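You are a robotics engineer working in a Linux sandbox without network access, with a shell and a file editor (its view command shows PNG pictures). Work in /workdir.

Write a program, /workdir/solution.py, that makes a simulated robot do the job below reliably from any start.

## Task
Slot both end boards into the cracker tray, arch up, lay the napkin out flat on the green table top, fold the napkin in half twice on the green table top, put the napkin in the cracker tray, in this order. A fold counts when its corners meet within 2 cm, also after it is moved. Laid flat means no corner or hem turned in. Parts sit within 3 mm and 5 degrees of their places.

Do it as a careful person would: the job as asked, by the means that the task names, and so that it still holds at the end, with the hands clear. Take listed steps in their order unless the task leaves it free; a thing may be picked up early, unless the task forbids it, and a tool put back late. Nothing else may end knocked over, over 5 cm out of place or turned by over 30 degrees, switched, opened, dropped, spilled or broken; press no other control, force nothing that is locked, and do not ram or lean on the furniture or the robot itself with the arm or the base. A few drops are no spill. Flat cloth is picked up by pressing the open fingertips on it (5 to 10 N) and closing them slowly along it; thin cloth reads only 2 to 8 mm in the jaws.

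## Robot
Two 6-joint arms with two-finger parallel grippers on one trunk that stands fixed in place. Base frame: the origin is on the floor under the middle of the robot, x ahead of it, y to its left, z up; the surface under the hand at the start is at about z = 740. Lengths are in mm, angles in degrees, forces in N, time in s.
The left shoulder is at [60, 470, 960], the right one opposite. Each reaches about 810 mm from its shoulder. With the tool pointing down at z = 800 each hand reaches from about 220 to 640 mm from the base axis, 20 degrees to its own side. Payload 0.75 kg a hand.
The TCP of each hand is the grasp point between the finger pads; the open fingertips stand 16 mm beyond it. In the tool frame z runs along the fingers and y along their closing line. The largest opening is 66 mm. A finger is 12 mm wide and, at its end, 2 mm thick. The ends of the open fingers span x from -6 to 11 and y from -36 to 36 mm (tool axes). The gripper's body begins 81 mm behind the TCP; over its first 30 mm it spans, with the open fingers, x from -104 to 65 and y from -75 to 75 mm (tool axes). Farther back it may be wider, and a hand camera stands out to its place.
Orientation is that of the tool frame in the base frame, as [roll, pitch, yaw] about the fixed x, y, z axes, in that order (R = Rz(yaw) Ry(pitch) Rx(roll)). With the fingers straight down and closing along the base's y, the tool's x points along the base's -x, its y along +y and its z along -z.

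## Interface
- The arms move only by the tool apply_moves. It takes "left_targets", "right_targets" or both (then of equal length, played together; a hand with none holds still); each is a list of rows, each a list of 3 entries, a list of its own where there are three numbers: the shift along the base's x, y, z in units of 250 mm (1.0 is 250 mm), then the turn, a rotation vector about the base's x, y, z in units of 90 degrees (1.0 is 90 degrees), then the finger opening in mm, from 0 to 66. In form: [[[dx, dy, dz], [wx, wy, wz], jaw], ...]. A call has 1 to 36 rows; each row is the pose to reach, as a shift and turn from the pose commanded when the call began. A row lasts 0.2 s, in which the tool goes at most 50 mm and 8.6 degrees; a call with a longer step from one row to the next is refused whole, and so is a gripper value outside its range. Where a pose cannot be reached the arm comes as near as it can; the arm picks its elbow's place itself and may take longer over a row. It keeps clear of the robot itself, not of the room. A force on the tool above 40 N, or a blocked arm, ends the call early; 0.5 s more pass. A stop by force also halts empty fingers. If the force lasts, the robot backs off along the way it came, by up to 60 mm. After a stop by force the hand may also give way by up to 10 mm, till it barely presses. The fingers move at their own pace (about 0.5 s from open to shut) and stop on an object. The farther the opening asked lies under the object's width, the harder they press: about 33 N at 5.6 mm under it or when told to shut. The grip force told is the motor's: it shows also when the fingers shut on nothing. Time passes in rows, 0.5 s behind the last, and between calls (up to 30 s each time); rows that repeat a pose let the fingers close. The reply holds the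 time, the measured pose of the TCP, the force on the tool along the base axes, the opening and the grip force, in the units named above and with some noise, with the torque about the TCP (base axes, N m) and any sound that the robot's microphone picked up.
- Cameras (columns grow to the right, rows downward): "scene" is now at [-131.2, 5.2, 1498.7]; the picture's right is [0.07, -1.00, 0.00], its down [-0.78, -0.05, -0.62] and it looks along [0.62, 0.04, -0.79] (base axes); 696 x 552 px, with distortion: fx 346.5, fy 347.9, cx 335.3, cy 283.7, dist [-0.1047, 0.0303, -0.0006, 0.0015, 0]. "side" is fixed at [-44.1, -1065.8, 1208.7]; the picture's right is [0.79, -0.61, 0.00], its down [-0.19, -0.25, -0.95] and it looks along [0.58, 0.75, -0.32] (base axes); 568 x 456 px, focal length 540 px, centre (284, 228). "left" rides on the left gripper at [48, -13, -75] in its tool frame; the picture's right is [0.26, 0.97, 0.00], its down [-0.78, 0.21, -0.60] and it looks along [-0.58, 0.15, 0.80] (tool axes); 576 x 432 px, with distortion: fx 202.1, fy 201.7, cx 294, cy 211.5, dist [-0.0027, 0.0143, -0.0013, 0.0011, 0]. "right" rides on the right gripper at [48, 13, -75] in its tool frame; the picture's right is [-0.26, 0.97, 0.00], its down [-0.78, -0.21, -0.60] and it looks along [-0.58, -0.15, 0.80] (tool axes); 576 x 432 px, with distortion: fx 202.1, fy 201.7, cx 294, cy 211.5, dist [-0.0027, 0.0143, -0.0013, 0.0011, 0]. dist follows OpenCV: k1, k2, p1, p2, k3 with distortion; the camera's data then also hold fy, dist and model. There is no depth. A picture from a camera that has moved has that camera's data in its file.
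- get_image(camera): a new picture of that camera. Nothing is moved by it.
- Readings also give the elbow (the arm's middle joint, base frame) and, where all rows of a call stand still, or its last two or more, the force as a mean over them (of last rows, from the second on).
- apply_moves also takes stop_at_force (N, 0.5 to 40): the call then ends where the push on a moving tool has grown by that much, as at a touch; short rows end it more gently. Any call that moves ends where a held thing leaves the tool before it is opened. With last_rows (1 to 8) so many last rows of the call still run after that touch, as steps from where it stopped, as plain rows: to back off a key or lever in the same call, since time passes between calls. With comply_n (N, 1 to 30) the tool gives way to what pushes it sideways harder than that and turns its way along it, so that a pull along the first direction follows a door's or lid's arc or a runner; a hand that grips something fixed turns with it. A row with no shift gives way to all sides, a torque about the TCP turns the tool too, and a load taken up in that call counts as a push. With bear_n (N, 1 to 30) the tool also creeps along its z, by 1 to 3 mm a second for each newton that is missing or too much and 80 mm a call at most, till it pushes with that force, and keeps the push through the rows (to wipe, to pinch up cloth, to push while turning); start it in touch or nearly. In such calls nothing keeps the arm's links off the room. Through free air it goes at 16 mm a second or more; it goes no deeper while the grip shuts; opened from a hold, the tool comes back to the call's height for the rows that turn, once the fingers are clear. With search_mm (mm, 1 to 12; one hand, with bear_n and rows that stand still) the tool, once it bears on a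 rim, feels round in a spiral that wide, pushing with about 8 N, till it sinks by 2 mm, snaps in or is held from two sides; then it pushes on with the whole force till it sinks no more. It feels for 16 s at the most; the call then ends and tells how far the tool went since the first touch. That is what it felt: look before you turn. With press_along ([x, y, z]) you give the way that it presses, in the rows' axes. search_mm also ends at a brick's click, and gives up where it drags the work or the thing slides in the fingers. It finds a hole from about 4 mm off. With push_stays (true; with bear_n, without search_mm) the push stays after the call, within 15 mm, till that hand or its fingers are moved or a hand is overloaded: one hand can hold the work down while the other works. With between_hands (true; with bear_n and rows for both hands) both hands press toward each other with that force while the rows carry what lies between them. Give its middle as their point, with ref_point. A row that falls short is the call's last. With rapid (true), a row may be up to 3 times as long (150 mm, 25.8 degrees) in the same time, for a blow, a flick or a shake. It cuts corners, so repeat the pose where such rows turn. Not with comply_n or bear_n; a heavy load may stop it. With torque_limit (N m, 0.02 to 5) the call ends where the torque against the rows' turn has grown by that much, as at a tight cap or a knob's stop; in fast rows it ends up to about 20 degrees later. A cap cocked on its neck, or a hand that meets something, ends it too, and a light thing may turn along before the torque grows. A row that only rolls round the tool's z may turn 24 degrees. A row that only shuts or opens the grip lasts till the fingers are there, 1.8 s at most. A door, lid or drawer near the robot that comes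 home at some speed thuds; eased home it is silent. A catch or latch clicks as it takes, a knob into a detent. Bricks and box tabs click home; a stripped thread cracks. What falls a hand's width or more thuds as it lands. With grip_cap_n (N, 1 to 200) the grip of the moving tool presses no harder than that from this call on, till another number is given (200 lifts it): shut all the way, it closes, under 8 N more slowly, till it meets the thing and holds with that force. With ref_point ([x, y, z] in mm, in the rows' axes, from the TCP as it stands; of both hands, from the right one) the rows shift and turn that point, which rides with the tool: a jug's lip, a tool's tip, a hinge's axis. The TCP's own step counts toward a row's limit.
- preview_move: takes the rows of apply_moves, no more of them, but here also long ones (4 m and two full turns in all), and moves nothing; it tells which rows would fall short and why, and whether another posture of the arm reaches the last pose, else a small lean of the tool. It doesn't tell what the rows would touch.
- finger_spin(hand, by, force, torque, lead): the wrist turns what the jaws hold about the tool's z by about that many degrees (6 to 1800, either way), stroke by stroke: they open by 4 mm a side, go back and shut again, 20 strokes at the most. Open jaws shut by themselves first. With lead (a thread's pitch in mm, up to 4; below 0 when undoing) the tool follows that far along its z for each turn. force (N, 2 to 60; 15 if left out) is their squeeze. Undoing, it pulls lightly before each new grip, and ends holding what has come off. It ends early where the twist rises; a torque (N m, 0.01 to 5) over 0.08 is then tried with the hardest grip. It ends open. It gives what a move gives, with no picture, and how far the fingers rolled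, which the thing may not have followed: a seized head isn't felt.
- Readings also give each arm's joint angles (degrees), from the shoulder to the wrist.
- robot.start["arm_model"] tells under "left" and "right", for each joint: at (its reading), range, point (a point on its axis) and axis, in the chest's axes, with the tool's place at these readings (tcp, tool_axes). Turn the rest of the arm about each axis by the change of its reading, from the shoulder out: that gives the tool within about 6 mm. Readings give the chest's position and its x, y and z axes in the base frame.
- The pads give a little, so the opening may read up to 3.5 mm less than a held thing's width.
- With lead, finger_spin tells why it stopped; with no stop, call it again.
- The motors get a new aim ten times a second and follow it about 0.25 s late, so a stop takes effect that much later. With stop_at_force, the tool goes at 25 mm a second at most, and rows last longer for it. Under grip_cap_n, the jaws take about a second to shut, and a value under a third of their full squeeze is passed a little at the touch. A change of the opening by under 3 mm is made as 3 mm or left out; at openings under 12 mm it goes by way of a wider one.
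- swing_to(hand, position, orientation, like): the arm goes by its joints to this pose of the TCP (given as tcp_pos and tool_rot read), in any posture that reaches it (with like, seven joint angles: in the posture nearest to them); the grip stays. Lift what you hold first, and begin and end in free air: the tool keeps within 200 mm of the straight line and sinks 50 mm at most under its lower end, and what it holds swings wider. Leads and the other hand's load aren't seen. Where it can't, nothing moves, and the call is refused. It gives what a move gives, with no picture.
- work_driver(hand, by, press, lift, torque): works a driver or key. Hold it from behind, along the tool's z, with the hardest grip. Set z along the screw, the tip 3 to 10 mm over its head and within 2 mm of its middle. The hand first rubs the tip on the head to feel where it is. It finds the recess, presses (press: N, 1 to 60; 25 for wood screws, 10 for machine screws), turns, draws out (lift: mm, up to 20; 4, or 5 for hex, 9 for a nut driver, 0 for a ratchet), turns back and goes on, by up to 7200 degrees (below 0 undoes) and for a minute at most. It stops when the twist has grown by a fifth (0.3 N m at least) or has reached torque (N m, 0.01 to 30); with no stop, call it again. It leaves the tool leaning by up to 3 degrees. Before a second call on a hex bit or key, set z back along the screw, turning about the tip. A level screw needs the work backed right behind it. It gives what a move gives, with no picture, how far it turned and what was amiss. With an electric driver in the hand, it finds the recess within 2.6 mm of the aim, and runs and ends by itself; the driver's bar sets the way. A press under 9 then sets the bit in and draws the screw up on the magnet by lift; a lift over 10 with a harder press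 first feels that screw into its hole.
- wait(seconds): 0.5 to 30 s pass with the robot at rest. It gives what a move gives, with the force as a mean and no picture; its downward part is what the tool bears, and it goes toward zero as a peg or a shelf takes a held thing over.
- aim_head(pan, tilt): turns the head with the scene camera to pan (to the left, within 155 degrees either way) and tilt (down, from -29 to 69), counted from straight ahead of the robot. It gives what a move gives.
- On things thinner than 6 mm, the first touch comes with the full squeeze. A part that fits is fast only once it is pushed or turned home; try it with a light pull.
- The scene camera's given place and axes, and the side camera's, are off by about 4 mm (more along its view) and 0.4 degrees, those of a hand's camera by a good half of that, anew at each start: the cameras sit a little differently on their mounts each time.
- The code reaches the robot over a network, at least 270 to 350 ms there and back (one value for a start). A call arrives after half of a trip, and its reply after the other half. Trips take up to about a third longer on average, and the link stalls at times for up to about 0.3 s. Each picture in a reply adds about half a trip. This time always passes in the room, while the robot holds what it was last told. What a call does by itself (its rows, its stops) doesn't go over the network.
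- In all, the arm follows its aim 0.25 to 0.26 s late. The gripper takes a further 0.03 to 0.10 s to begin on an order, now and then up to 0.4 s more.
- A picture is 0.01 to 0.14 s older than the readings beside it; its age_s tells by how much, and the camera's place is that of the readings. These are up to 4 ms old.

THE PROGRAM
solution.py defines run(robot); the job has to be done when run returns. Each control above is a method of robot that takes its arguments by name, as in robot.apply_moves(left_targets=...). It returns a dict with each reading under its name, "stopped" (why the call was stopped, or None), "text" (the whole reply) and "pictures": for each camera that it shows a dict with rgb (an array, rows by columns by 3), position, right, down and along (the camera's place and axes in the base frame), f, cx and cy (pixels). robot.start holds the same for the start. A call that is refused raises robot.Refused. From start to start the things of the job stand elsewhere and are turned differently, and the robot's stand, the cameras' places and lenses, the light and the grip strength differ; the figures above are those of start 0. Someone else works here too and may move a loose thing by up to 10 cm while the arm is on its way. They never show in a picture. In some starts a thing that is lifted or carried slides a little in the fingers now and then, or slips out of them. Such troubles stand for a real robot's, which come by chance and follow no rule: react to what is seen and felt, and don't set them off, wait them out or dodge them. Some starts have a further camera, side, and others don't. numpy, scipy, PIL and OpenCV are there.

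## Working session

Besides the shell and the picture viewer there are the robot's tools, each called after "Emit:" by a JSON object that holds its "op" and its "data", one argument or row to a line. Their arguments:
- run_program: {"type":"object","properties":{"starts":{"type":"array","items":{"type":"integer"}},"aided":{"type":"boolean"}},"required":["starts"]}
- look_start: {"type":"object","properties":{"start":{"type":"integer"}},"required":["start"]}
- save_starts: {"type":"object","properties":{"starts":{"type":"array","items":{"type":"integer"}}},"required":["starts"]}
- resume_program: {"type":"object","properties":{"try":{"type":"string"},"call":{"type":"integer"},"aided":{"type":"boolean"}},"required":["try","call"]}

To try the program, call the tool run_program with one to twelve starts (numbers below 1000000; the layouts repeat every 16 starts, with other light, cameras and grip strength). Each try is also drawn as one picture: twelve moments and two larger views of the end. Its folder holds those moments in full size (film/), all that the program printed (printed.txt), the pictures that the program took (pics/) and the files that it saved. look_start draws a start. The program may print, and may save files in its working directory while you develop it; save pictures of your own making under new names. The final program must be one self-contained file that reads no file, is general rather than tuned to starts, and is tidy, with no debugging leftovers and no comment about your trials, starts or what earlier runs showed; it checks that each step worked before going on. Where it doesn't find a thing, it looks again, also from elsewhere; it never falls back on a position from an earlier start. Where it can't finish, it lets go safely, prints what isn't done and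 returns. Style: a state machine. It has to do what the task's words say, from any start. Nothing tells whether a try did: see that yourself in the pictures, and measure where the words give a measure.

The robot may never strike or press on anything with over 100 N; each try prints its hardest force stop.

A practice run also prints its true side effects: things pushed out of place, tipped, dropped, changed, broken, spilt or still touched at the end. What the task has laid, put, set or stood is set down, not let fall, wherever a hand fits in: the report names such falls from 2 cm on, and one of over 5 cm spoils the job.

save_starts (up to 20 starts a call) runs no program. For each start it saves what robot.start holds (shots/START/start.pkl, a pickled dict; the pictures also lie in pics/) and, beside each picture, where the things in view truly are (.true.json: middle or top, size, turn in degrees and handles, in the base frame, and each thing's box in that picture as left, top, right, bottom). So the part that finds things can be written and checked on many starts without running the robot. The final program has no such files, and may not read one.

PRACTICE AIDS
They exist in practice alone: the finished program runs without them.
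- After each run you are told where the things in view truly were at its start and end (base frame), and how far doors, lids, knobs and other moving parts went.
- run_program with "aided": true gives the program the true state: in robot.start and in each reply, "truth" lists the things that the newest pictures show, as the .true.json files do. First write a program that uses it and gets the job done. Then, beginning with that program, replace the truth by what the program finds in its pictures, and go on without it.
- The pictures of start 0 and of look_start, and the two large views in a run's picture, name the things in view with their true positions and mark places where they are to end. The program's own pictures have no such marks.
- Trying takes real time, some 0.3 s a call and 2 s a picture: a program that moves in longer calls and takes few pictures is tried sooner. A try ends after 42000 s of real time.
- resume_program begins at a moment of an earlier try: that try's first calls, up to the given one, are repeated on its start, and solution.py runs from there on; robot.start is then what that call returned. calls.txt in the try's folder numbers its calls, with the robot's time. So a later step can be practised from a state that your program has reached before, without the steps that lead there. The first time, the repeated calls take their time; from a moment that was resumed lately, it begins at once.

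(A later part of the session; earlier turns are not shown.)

Emit:
{"op": "run_program", "data": {
  "starts": [80,81,83,84,85,86,88,89,90,91,93,95],
  "aided": false
}}

```text
start 80: the program ran to its end; ended at 450 s after 183 calls; force stops 0; side effects: none; picture: runs/071_start80/film.png
truly, at the start (base frame, mm): cracker tray middle [418.0, -350.0, 761.0], turned -8.0 degrees; end board middle [612.0, -293.0, 775.0], turned -100.0 degrees; end board middle [655.0, -301.0, 775.0], turned -100.0 degrees; napkin middle [425.0, 376.0, 759.0], its own corners [[376.0, 390.0, 740.0], [350.0, 308.0, 741.0], [526.0, 376.0, 741.0], [437.0, 501.0, 741.0]], 28% lying open; green table top top [595.0, 40.0, 740.0], turned -90.0 degrees; cracker tray top [418.0, -350.0, 748.0], turned -8.0 degrees; pineapple pulp bundle middle [365.0, -740.0, 763.0], turned -90.0 degrees; small saucer middle [365.0, -740.0, 748.0], turned -90.0 degrees; juice glass middle [345.0, -855.0, 765.0], turned -90.0 degrees; wooden piston middle [400.0, -635.0, 763.0], turned -90.0 degrees; perforated sleeve middle [535.0, -665.0, 775.0], turned -90.0 degrees; juice pan middle [519.0, -815.0, 753.0], turned -90.0 degrees; leaflet middle [762.0, 117.0, 873.0], turned -90.0 degrees; press frame middle [472.0, -1040.0, 858.0], turned -90.0 degrees
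truly, at the end (base frame, mm): cracker tray middle [414.0, -352.0, 761.0], turned -9.0 degrees; end board middle [396.0, -466.0, 777.0], turned -9.0 degrees; end board middle [431.0, -237.0, 777.0], turned -9.0 degrees; napkin middle [420.0, -360.0, 753.0], its own corners [[357.0, -264.0, 755.0], [353.0, -271.0, 755.0], [352.0, -262.0, 749.0], [354.0, -262.0, 750.0]], 24% lying open; green table top top [595.0, 40.0, 740.0], turned -90.0 degrees; cracker tray top [414.0, -352.0, 748.0], turned -9.0 degrees; wooden piston middle [400.0, -635.0, 763.0], turned -90.0 degrees; pineapple pulp bundle middle [365.0, -740.0, 763.0], turned -90.0 degrees; small saucer middle [365.0, -740.0, 748.0], turned -90.0 degrees; perforated sleeve middle [535.0, -665.0, 775.0], turned -90.0 degrees
orient; fetch board; seat board; fetch board; seat board; spread; drag; spread; hang; spread; turn; spread; shove; draw back; spread; fold; check fold; aim; check fold; aim; check fold; gather; check fold; stow; inspect; tidy; The job is done.

start 81: the program ran to its end; ended at 749 s after 258 calls; force stops 0; side effects: none; picture: runs/071_start81/film.png
truly, at the start (base frame, mm): cracker tray middle [449.0, -191.0, 761.0], turned -166.0 degrees; end board middle [701.0, -272.0, 775.0], turned -118.0 degrees; end board middle [740.0, -292.0, 775.0], turned -118.0 degrees; napkin middle [422.0, 370.0, 758.0], its own corners [[381.0, 408.0, 741.0], [324.0, 338.0, 741.0], [523.0, 322.0, 741.0], [490.0, 478.0, 741.0]], 28% lying open; green table top top [645.0, 40.0, 740.0], turned -90.0 degrees; cracker tray top [449.0, -191.0, 748.0], turned -166.0 degrees; pineapple pulp bundle middle [415.0, -740.0, 763.0], turned -90.0 degrees; small saucer middle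 [415.0, -740.0, 748.0], turned -90.0 degrees; wooden piston middle [450.0, -635.0, 763.0], turned -90.0 degrees; juice glass middle [395.0, -855.0, 765.0], turned -90.0 degrees; perforated sleeve middle [585.0, -665.0, 775.0], turned -90.0 degrees; juice pan middle [569.0, -815.0, 753.0], turned -90.0 degrees
truly, at the end (base frame, mm): cracker tray middle [455.0, -186.0, 761.0], turned -167.0 degrees; end board middle [430.0, -73.0, 777.0], turned -167.0 degrees; end board middle [482.0, -299.0, 777.0], turned -167.0 degrees; napkin middle [419.0, 132.0, 753.0], its own corners [[414.0, 220.0, 756.0], [437.0, 309.0, 741.0], [422.0, -4.0, 741.0], [492.0, -26.0, 750.0]], 31% lying open; green table top top [645.0, 40.0, 740.0], turned -90.0 degrees; cracker tray top [455.0, -186.0, 748.0], turned -167.0 degrees; wooden piston middle [450.0, -635.0, 763.0], turned -90.0 degrees; pineapple pulp bundle middle [415.0, -740.0, 763.0], turned -90.0 degrees; small saucer middle [415.0, -740.0, 748.0], turned -90.0 degrees
orient; fetch board; seat board; fetch board; seat board; spread; drag; spread; hang; drag; spread; drag; spread; hang; spread; hang; spread; hang; setback: Setback('the napkin slipped from the fingers')
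set down; spread; hang; spread; shove; draw back; spread; shove; draw back; spread; hang; setback: Setback('there is no room to lay the napkin out')
set down; spread; peel; spread; hang; drag; spread; drag; spread; hang; spread; hang; setback: Setback('there is no room to lay the napkin out')
set down; spread; hang; setback: Setback('there is no room to lay the napkin out')
set down; spread; give up; Not done: lay the napkin out flat; fold the napkin twice; put the napkin in the tray

start 83: the program ran to its end; ended at 434 s after 175 calls; force stops 0; side effects: none; picture: runs/071_start83/film.png
truly, at the start (base frame, mm): cracker tray middle [424.0, -257.0, 761.0], turned -95.0 degrees; end board middle [646.0, -157.0, 775.0], turned -86.0 degrees; end board middle [690.0, -154.0, 775.0], turned -86.0 degrees; napkin middle [503.0, 403.0, 756.0], its own corners [[456.0, 439.0, 740.0], [428.0, 330.0, 741.0], [617.0, 362.0, 741.0], [582.0, 530.0, 741.0]], 32% lying open; green table top top [595.0, 90.0, 740.0], turned -90.0 degrees; cracker tray top [424.0, -257.0, 748.0], turned -95.0 degrees; pineapple pulp bundle middle [365.0, -690.0, 763.0], turned -90.0 degrees; small saucer middle [365.0, -690.0, 748.0], turned -90.0 degrees; juice glass middle [345.0, -805.0, 765.0], turned -90.0 degrees; wooden piston middle [400.0, -585.0, 763.0], turned -90.0 degrees; perforated sleeve middle [535.0, -615.0, 775.0], turned -90.0 degrees; juice pan middle [519.0, -765.0, 753.0], turned -90.0 degrees; press frame middle [472.0, -990.0, 858.0], turned -90.0 degrees
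truly, at the end (base frame, mm): cracker tray middle [425.0, -255.0, 761.0], turned -95.0 degrees; end board middle [310.0, -245.0, 777.0], turned -95.0 degrees; end board middle [540.0, -263.0, 777.0], turned -95.0 degrees; napkin middle [437.0, -263.0, 753.0], its own corners [[370.0, -179.0, 750.0], [365.0, -186.0, 753.0], [369.0, -160.0, 749.0], [364.0, -168.0, 750.0]], 25% lying open; green table top top [595.0, 90.0, 740.0], turned -90.0 degrees; cracker tray top [425.0, -255.0, 748.0], turned -95.0 degrees; wooden piston middle [400.0, -585.0, 763.0], turned -90.0 degrees; pineapple pulp bundle middle [365.0, -690.0, 763.0], turned -90.0 degrees; small saucer middle [365.0, -690.0, 748.0], turned -90.0 degrees; perforated sleeve middle [535.0, -615.0, 775.0], turned -90.0 degrees; juice glass middle [345.0, -805.0, 765.0], turned -90.0 degrees
orient; fetch board; seat board; fetch board; seat board; spread; drag; spread; hang; spread; turn; spread; shove; draw back; spread; fold; check fold; aim; check fold; aim; check fold; gather; check fold; stow; inspect; tidy; The job is done.

start 84: the program ran to its end; ended at 486 s after 198 calls; force stops 0; side effects: none; picture: runs/071_start84/film.png
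truly, at the start (base frame, mm): cracker tray middle [351.0, -256.0, 761.0], turned -87.0 degrees; end board middle [565.0, -134.0, 775.0], turned -111.0 degrees; end board middle [606.0, -149.0, 775.0], turned -111.0 degrees; napkin middle [397.0, 352.0, 759.0], its own corners [[378.0, 427.0, 741.0], [302.0, 354.0, 741.0], [480.0, 277.0, 741.0], [510.0, 408.0, 741.0]], 26% lying open; green table top top [545.0, 90.0, 740.0], turned -90.0 degrees; cracker tray top [351.0, -256.0, 748.0], turned -87.0 degrees; pineapple pulp bundle middle [315.0, -690.0, 763.0], turned -90.0 degrees; small saucer middle [315.0, -690.0, 748.0], turned -90.0 degrees; wooden piston middle [350.0, -585.0, 763.0], turned -90.0 degrees; perforated sleeve middle [485.0, -615.0, 775.0], turned -90.0 degrees; juice glass middle [295.0, -805.0, 765.0], turned -90.0 degrees; juice pan middle [469.0, -765.0, 753.0], turned -90.0 degrees; press frame middle [422.0, -990.0, 858.0], turned -90.0 degrees
truly, at the end (base frame, mm): cracker tray middle [348.0, -257.0, 761.0], turned -87.0 degrees; end board middle [233.0, -262.0, 777.0], turned -87.0 degrees; end board middle [464.0, -249.0, 777.0], turned -87.0 degrees; napkin middle [338.0, -275.0, 752.0], its own corners [[416.0, -191.0, 751.0], [412.0, -192.0, 752.0], [412.0, -183.0, 749.0], [410.0, -184.0, 750.0]], 25% lying open; green table top top [545.0, 90.0, 740.0], turned -90.0 degrees; cracker tray top [348.0, -257.0, 748.0], turned -87.0 degrees; wooden piston middle [350.0, -585.0, 763.0], turned -90.0 degrees; pineapple pulp bundle middle [315.0, -690.0, 763.0], turned -90.0 degrees; small saucer middle [315.0, -690.0, 748.0], turned -90.0 degrees; perforated sleeve middle [485.0, -615.0, 775.0], turned -90.0 degrees; juice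 glass middle [295.0, -805.0, 765.0], turned -90.0 degrees
orient; fetch board; seat board; fetch board; seat board; spread; drag; spread; hang; spread; turn; spread; shove; draw back; spread; fold; check fold; aim; check fold; aim; check fold; gather; check fold; stow; inspect; tidy; The job is done.

start 85: the program ran to its end; ended at 530 s after 230 calls; force stops 0; side effects: none; picture: runs/071_start85/film.png
truly, at the start (base frame, mm): cracker tray middle [412.0, -325.0, 761.0], turned -97.0 degrees; end board middle [634.0, -233.0, 775.0], turned -101.0 degrees; end board middle [677.0, -242.0, 775.0], turned -101.0 degrees; napkin middle [461.0, 363.0, 758.0], its own corners [[439.0, 423.0, 741.0], [358.0, 369.0, 744.0], [551.0, 301.0, 741.0], [537.0, 446.0, 741.0]], 24% lying open; green table top top [595.0, 40.0, 740.0], turned -90.0 degrees; cracker tray top [412.0, -325.0, 748.0], turned -97.0 degrees; pineapple pulp bundle middle [365.0, -740.0, 763.0], turned -90.0 degrees; small saucer middle [365.0, -740.0, 748.0], turned -90.0 degrees; wooden piston middle [400.0, -635.0, 763.0], turned -90.0 degrees; juice glass middle [345.0, -855.0, 765.0], turned -90.0 degrees; perforated sleeve middle [535.0, -665.0, 775.0], turned -90.0 degrees; juice pan middle [519.0, -815.0, 753.0], turned -90.0 degrees; press frame middle [472.0, -1040.0, 858.0], turned -90.0 degrees; leaflet middle [747.0, 118.0, 873.0], turned -87.0 degrees
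truly, at the end (base frame, mm): cracker tray middle [410.0, -325.0, 761.0], turned -96.0 degrees; end board middle [295.0, -312.0, 777.0], turned -96.0 degrees; end board middle [525.0, -336.0, 777.0], turned -96.0 degrees; napkin middle [420.0, -340.0, 752.0], its own corners [[346.0, -254.0, 755.0], [346.0, -262.0, 763.0], [345.0, -250.0, 749.0], [346.0, -248.0, 754.0]], 24% lying open; green table top top [595.0, 40.0, 740.0], turned -90.0 degrees; cracker tray top [410.0, -325.0, 748.0], turned -96.0 degrees; wooden piston middle [400.0, -635.0, 763.0], turned -90.0 degrees; pineapple pulp bundle middle [365.0, -740.0, 763.0], turned -90.0 degrees; small saucer middle [365.0, -740.0, 748.0], turned -90.0 degrees; perforated sleeve middle [535.0, -665.0, 775.0], turned -90.0 degrees
orient; fetch board; seat board; fetch board; seat board; spread; drag; spread; hang; spread; turn; spread; shove; draw back; spread; fold; check fold; aim; check fold; aim; check fold; gather; check fold; stow; inspect; tidy; The job is done.

start 86: the program ran to its end; ended at 996 s after 390 calls; force stops 0; side effects: none; picture: runs/071_start86/film.png
truly, at the start (base frame, mm): cracker tray middle [352.0, -332.0, 761.0], turned -84.0 degrees; end board middle [595.0, -253.0, 775.0], turned -81.0 degrees; end board middle [638.0, -246.0, 775.0], turned -81.0 degrees; napkin middle [344.0, 309.0, 760.0], its own corners [[311.0, 363.0, 741.0], [246.0, 282.0, 742.0], [453.0, 275.0, 741.0], [368.0, 401.0, 743.0]], 25% lying open; green table top top [545.0, 90.0, 740.0], turned -90.0 degrees; cracker tray top [352.0, -332.0, 748.0], turned -84.0 degrees; pineapple pulp bundle middle [315.0, -690.0, 763.0], turned -90.0 degrees; small saucer middle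 [315.0, -690.0, 748.0], turned -90.0 degrees; juice glass middle [295.0, -805.0, 765.0], turned -90.0 degrees; wooden piston middle [350.0, -585.0, 763.0], turned -90.0 degrees; perforated sleeve middle [485.0, -615.0, 775.0], turned -90.0 degrees; juice pan middle [469.0, -765.0, 753.0], turned -90.0 degrees; press frame middle [422.0, -990.0, 858.0], turned -90.0 degrees; leaflet middle [694.0, 172.0, 873.0], turned -100.0 degrees
truly, at the end (base frame, mm): cracker tray middle [349.0, -332.0, 761.0], turned -84.0 degrees; end board middle [234.0, -344.0, 777.0], turned -84.0 degrees; end board middle [464.0, -321.0, 777.0], turned -84.0 degrees; napkin middle [339.0, -351.0, 754.0], its own corners [[419.0, -271.0, 762.0], [388.0, -257.0, 752.0], [408.0, -251.0, 751.0], [396.0, -249.0, 752.0]], 24% lying open; green table top top [545.0, 90.0, 740.0], turned -90.0 degrees; cracker tray top [349.0, -332.0, 748.0], turned -84.0 degrees; wooden piston middle [350.0, -585.0, 763.0], turned -90.0 degrees; pineapple pulp bundle middle [315.0, -690.0, 763.0], turned -90.0 degrees; small saucer middle [315.0, -690.0, 748.0], turned -90.0 degrees; perforated sleeve middle [485.0, -615.0, 775.0], turned -90.0 degrees; juice glass middle [295.0, -805.0, 765.0], turned -90.0 degrees
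orient; fetch board; seat board; setback: Setback('the board did not go into its slot')
count boards; seat board; fetch board; seat board; spread; drag; spread; hang; spread; hang; spread; turn; spread; shove; draw back; spread; turn; spread; shove; draw back; spread; turn; spread; shove; draw back; spread; shove; draw back; spread; turn; spread; shove; draw back; spread; hang; spread; shove; draw back; spread; turn; spread; shove; draw back; spread; fold; check fold; aim; check fold; aim; check fold; gather; check fold; stow; inspect; tidy; The job is done.

start 88: the program ran to its end; ended at 530 s after 222 calls; force stops 0; side effects: none; picture: runs/071_start88/film.png
truly, at the start (base frame, mm): cracker tray middle [374.0, -252.0, 761.0], turned -87.0 degrees; end board middle [619.0, -223.0, 775.0], turned -91.0 degrees; end board middle [663.0, -223.0, 775.0], turned -91.0 degrees; napkin middle [383.0, 425.0, 758.0], its own corners [[342.0, 457.0, 741.0], [292.0, 379.0, 748.0], [485.0, 420.0, 741.0], [444.0, 556.0, 741.0]], 27% lying open; green table top top [545.0, 90.0, 740.0], turned -90.0 degrees; cracker tray top [374.0, -252.0, 748.0], turned -87.0 degrees; pineapple pulp bundle middle [315.0, -690.0, 763.0], turned -90.0 degrees; small saucer middle [315.0, -690.0, 748.0], turned -90.0 degrees; juice glass middle [295.0, -805.0, 765.0], turned -90.0 degrees; wooden piston middle [350.0, -585.0, 763.0], turned -90.0 degrees; perforated sleeve middle [485.0, -615.0, 775.0], turned -90.0 degrees; juice pan middle [469.0, -765.0, 753.0], turned -90.0 degrees; press frame middle [422.0, -990.0, 858.0], turned -90.0 degrees; leaflet middle [739.0, 182.0, 873.0], turned -85.0 degrees
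truly, at the end (base frame, mm): cracker tray middle [373.0, -250.0, 761.0], turned -87.0 degrees; end board middle [258.0, -256.0, 777.0], turned -87.0 degrees; end board middle [489.0, -244.0, 777.0], turned -87.0 degrees; napkin middle [357.0, -251.0, 752.0], its own corners [[434.0, -158.0, 749.0], [433.0, -159.0, 750.0], [435.0, -161.0, 754.0], [418.0, -159.0, 753.0]], 25% lying open; green table top top [545.0, 90.0, 740.0], turned -90.0 degrees; cracker tray top [373.0, -250.0, 748.0], turned -87.0 degrees; wooden piston middle [350.0, -585.0, 763.0], turned -90.0 degrees; pineapple pulp bundle middle [315.0, -690.0, 763.0], turned -90.0 degrees; small saucer middle [315.0, -690.0, 748.0], turned -90.0 degrees; perforated sleeve middle [485.0, -615.0, 775.0], turned -90.0 degrees; juice glass middle [295.0, -805.0, 765.0], turned -90.0 degrees
orient; fetch board; seat board; fetch board; seat board; spread; drag; spread; hang; spread; hang; spread; hang; spread; shove; draw back; spread; fold; check fold; aim; check fold; aim; check fold; gather; check fold; stow; inspect; tidy; The job is done.

start 89: the program ran to its end; ended at 430 s after 172 calls; force stops 0; side effects: none; picture: runs/071_start89/film.png
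truly, at the start (base frame, mm): cracker tray middle [362.0, -301.0, 761.0], turned -89.0 degrees; end board middle [583.0, -216.0, 775.0], turned -77.0 degrees; end board middle [626.0, -206.0, 775.0], turned -77.0 degrees; napkin middle [403.0, 327.0, 756.0], its own corners [[345.0, 357.0, 740.0], [303.0, 263.0, 741.0], [500.0, 318.0, 741.0], [441.0, 462.0, 741.0]], 33% lying open; green table top top [545.0, 40.0, 740.0], turned -90.0 degrees; cracker tray top [362.0, -301.0, 748.0], turned -89.0 degrees; pineapple pulp bundle middle [315.0, -740.0, 763.0], turned -90.0 degrees; small saucer middle [315.0, -740.0, 748.0], turned -90.0 degrees; wooden piston middle [350.0, -635.0, 763.0], turned -90.0 degrees; juice glass middle [295.0, -855.0, 765.0], turned -90.0 degrees; perforated sleeve middle [485.0, -665.0, 775.0], turned -90.0 degrees; juice pan middle [469.0, -815.0, 753.0], turned -90.0 degrees; press frame middle [422.0, -1040.0, 858.0], turned -90.0 degrees
truly, at the end (base frame, mm): cracker tray middle [360.0, -301.0, 761.0], turned -88.0 degrees; end board middle [244.0, -304.0, 777.0], turned -88.0 degrees; end board middle [475.0, -297.0, 777.0], turned -88.0 degrees; napkin middle [377.0, -317.0, 754.0], its own corners [[300.0, -227.0, 751.0], [291.0, -238.0, 749.0], [294.0, -236.0, 749.0], [382.0, -244.0, 753.0]], 25% lying open; green table top top [545.0, 40.0, 740.0], turned -90.0 degrees; cracker tray top [360.0, -301.0, 748.0], turned -88.0 degrees; wooden piston middle [350.0, -635.0, 763.0], turned -90.0 degrees; pineapple pulp bundle middle [315.0, -740.0, 763.0], turned -90.0 degrees; perforated sleeve middle [485.0, -665.0, 775.0], turned -90.0 degrees; small saucer middle [315.0, -740.0, 748.0], turned -90.0 degrees
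orient; fetch board; seat board; fetch board; seat board; spread; drag; spread; hang; spread; hang; spread; shove; draw back; spread; fold; check fold; aim; check fold; gather; check fold; stow; inspect; tidy; The job is done.

start 90: the program ran to its end; ended at 574 s after 216 calls; force stops 0; side effects: none; picture: runs/071_start90/film.png
truly, at the start (base frame, mm): cracker tray middle [358.0, -330.0, 761.0], turned -94.0 degrees; end board middle [549.0, -142.0, 775.0], turned -101.0 degrees; end board middle [592.0, -151.0, 775.0], turned -101.0 degrees; napkin middle [368.0, 307.0, 759.0], its own corners [[337.0, 347.0, 741.0], [260.0, 296.0, 741.0], [458.0, 227.0, 741.0], [481.0, 399.0, 762.0]], 30% lying open; green table top top [545.0, 40.0, 740.0], turned -90.0 degrees; cracker tray top [358.0, -330.0, 748.0], turned -94.0 degrees; pineapple pulp bundle middle [315.0, -740.0, 763.0], turned -90.0 degrees; small saucer middle [315.0, -740.0, 748.0], turned -90.0 degrees; wooden piston middle [350.0, -635.0, 763.0], turned -90.0 degrees; perforated sleeve middle [485.0, -665.0, 775.0], turned -90.0 degrees; juice glass middle [295.0, -855.0, 765.0], turned -90.0 degrees; juice pan middle [469.0, -815.0, 753.0], turned -90.0 degrees; press frame middle [422.0, -1040.0, 858.0], turned -90.0 degrees; leaflet middle [734.0, 78.0, 873.0], turned -91.0 degrees
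truly, at the end (base frame, mm): cracker tray middle [359.0, -330.0, 761.0], turned -94.0 degrees; end board middle [242.0, -323.0, 777.0], turned -94.0 degrees; end board middle [474.0, -337.0, 777.0], turned -94.0 degrees; napkin middle [375.0, -334.0, 752.0], its own corners [[308.0, -233.0, 749.0], [314.0, -245.0, 750.0], [310.0, -248.0, 752.0], [306.0, -237.0, 749.0]], 25% lying open; green table top top [545.0, 40.0, 740.0], turned -90.0 degrees; cracker tray top [359.0, -330.0, 748.0], turned -94.0 degrees; wooden piston middle [350.0, -635.0, 763.0], turned -90.0 degrees; pineapple pulp bundle middle [315.0, -740.0, 763.0], turned -90.0 degrees; perforated sleeve middle [485.0, -665.0, 775.0], turned -90.0 degrees; small saucer middle [315.0, -740.0, 748.0], turned -90.0 degrees
orient; fetch board; seat board; fetch board; seat board; spread; drag; spread; hang; spread; shove; draw back; spread; turn; spread; shove; draw back; spread; turn; spread; shove; draw back; spread; fold; check fold; aim; check fold; aim; check fold; gather; check fold; stow; inspect; tidy; The job is done.

start 91: the program ran to its end; ended at 524 s after 218 calls; force stops 0; side effects: none; picture: runs/071_start91/film.png
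truly, at the start (base frame, mm): cracker tray middle [401.0, -270.0, 761.0], turned -93.0 degrees; end board middle [621.0, -233.0, 775.0], turned -120.0 degrees; end board middle [659.0, -255.0, 775.0], turned -120.0 degrees; napkin middle [452.0, 397.0, 756.0], its own corners [[399.0, 450.0, 740.0], [339.0, 370.0, 744.0], [544.0, 354.0, 741.0], [484.0, 511.0, 741.0]], 33% lying open; green table top top [595.0, 90.0, 740.0], turned -90.0 degrees; cracker tray top [401.0, -270.0, 748.0], turned -93.0 degrees; pineapple pulp bundle middle [365.0, -690.0, 763.0], turned -90.0 degrees; small saucer middle [365.0, -690.0, 748.0], turned -90.0 degrees; juice glass middle [345.0, -805.0, 765.0], turned -90.0 degrees; wooden piston middle [400.0, -585.0, 763.0], turned -90.0 degrees; perforated sleeve middle [535.0, -615.0, 775.0], turned -90.0 degrees; juice pan middle [519.0, -765.0, 753.0], turned -90.0 degrees; press frame middle [472.0, -990.0, 858.0], turned -90.0 degrees
truly, at the end (base frame, mm): cracker tray middle [406.0, -267.0, 761.0], turned -92.0 degrees; end board middle [290.0, -262.0, 777.0], turned -92.0 degrees; end board middle [522.0, -271.0, 777.0], turned -92.0 degrees; napkin middle [418.0, -272.0, 751.0], its own corners [[354.0, -175.0, 760.0], [347.0, -187.0, 752.0], [354.0, -179.0, 757.0], [350.0, -182.0, 756.0]], 25% lying open; green table top top [595.0, 90.0, 740.0], turned -90.0 degrees; cracker tray top [406.0, -267.0, 748.0], turned -92.0 degrees; wooden piston middle [400.0, -585.0, 763.0], turned -90.0 degrees; pineapple pulp bundle middle [365.0, -690.0, 763.0], turned -90.0 degrees; small saucer middle [365.0, -690.0, 748.0], turned -90.0 degrees; perforated sleeve middle [535.0, -615.0, 775.0], turned -90.0 degrees; juice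 glass middle [345.0, -805.0, 765.0], turned -90.0 degrees
orient; fetch board; seat board; fetch board; seat board; spread; drag; spread; hang; spread; turn; spread; shove; draw back; spread; smooth; spread; fold; check fold; aim; check fold; aim; check fold; gather; check fold; stow; inspect; tidy; The job is done.

start 93: the program ran to its end; ended at 487 s after 209 calls; force stops 0; side effects: none; picture: runs/071_start93/film.png
truly, at the start (base frame, mm): cracker tray middle [363.0, -240.0, 761.0], turned -93.0 degrees; end board middle [573.0, -130.0, 775.0], turned -118.0 degrees; end board middle [612.0, -151.0, 775.0], turned -118.0 degrees; napkin middle [368.0, 427.0, 761.0], its own corners [[323.0, 470.0, 741.0], [273.0, 386.0, 748.0], [477.0, 423.0, 741.0], [433.0, 533.0, 741.0]], 24% lying open; green table top top [545.0, 90.0, 740.0], turned -90.0 degrees; cracker tray top [363.0, -240.0, 748.0], turned -93.0 degrees; pineapple pulp bundle middle [315.0, -690.0, 763.0], turned -90.0 degrees; small saucer middle [315.0, -690.0, 748.0], turned -90.0 degrees; wooden piston middle [350.0, -585.0, 763.0], turned -90.0 degrees; perforated sleeve middle [485.0, -615.0, 775.0], turned -90.0 degrees; juice glass middle [295.0, -805.0, 765.0], turned -90.0 degrees; juice pan middle [469.0, -765.0, 753.0], turned -90.0 degrees; press frame middle [422.0, -990.0, 858.0], turned -90.0 degrees
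truly, at the end (base frame, mm): cracker tray middle [359.0, -240.0, 761.0], turned -94.0 degrees; end board middle [244.0, -230.0, 777.0], turned -94.0 degrees; end board middle [475.0, -248.0, 777.0], turned -94.0 degrees; napkin middle [342.0, -246.0, 753.0], its own corners [[428.0, -169.0, 750.0], [418.0, -168.0, 751.0], [423.0, -157.0, 750.0], [424.0, -159.0, 751.0]], 24% lying open; green table top top [545.0, 90.0, 740.0], turned -90.0 degrees; cracker tray top [359.0, -240.0, 748.0], turned -94.0 degrees; wooden piston middle [350.0, -585.0, 763.0], turned -90.0 degrees; pineapple pulp bundle middle [315.0, -690.0, 763.0], turned -90.0 degrees; small saucer middle [315.0, -690.0, 748.0], turned -90.0 degrees; perforated sleeve middle [485.0, -615.0, 775.0], turned -90.0 degrees; juice glass middle [295.0, -805.0, 765.0], turned -90.0 degrees
orient; fetch board; seat board; fetch board; seat board; setback: Setback('the board did not go into its slot')
count boards; seat board; spread; drag; spread; hang; spread; turn; spread; shove; draw back; spread; fold; check fold; aim; check fold; aim; check fold; gather; check fold; stow; inspect; tidy; The job is done.

start 95: the program ran to its end; ended at 208 s after 119 calls; force stops 0; side effects: none; picture: runs/071_start95/film.png
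truly, at the start (base frame, mm): cracker tray middle [360.0, -174.0, 761.0], turned -93.0 degrees; end board middle [586.0, -141.0, 775.0], turned -76.0 degrees; end board middle [628.0, -130.0, 775.0], turned -76.0 degrees; napkin middle [422.0, 405.0, 757.0], its own corners [[385.0, 452.0, 741.0], [315.0, 373.0, 741.0], [524.0, 367.0, 741.0], [532.0, 508.0, 745.0]], 30% lying open; green table top top [545.0, 90.0, 740.0], turned -90.0 degrees; cracker tray top [360.0, -174.0, 748.0], turned -93.0 degrees; pineapple pulp bundle middle [315.0, -690.0, 763.0], turned -90.0 degrees; small saucer middle [315.0, -690.0, 748.0], turned -90.0 degrees; wooden piston middle [350.0, -585.0, 763.0], turned -90.0 degrees; perforated sleeve middle [485.0, -615.0, 775.0], turned -90.0 degrees; juice glass middle [295.0, -805.0, 765.0], turned -90.0 degrees; juice pan middle [469.0, -765.0, 753.0], turned -90.0 degrees; press frame middle [422.0, -990.0, 858.0], turned -90.0 degrees
truly, at the end (base frame, mm): cracker tray middle [359.0, -174.0, 761.0], turned -93.0 degrees; end board middle [519.0, -151.0, 745.0], turned -94.0 degrees; end board middle [244.0, -166.0, 777.0], turned 87.0 degrees; napkin middle [422.0, 405.0, 757.0], its own corners [[385.0, 452.0, 741.0], [315.0, 373.0, 741.0], [524.0, 367.0, 741.0], [532.0, 508.0, 745.0]], 30% lying open; green table top top [545.0, 90.0, 740.0], turned -90.0 degrees; cracker tray top [359.0, -174.0, 748.0], turned -93.0 degrees; wooden piston middle [350.0, -585.0, 763.0], turned -90.0 degrees; pineapple pulp bundle middle [315.0, -690.0, 763.0], turned -90.0 degrees; small saucer middle [315.0, -690.0, 748.0], turned -90.0 degrees; perforated sleeve middle [485.0, -615.0, 775.0], turned -90.0 degrees; juice glass middle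 [295.0, -805.0, 765.0], turned -90.0 degrees
orient; fetch board; setback: Setback('the board slipped from the fingers')
count boards; fetch board; setback: Setback('the rack is not to be seen')
count boards; fetch board; setback: Setback('the rack is not to be seen')
count boards; fetch board; seat board; fetch board; setback: Setback('the rack is not to be seen')
count boards; fetch board; setback: Setback('the rack is not to be seen')
count boards; fetch board; setback: Setback('the rack is not to be seen')
count boards; fetch board; setback: Setback('the rack is not to be seen')
count boards; give up; Not done: slot both end boards into the tray; lay the napkin out flat; fold the napkin twice; put the napkin in the tray
```

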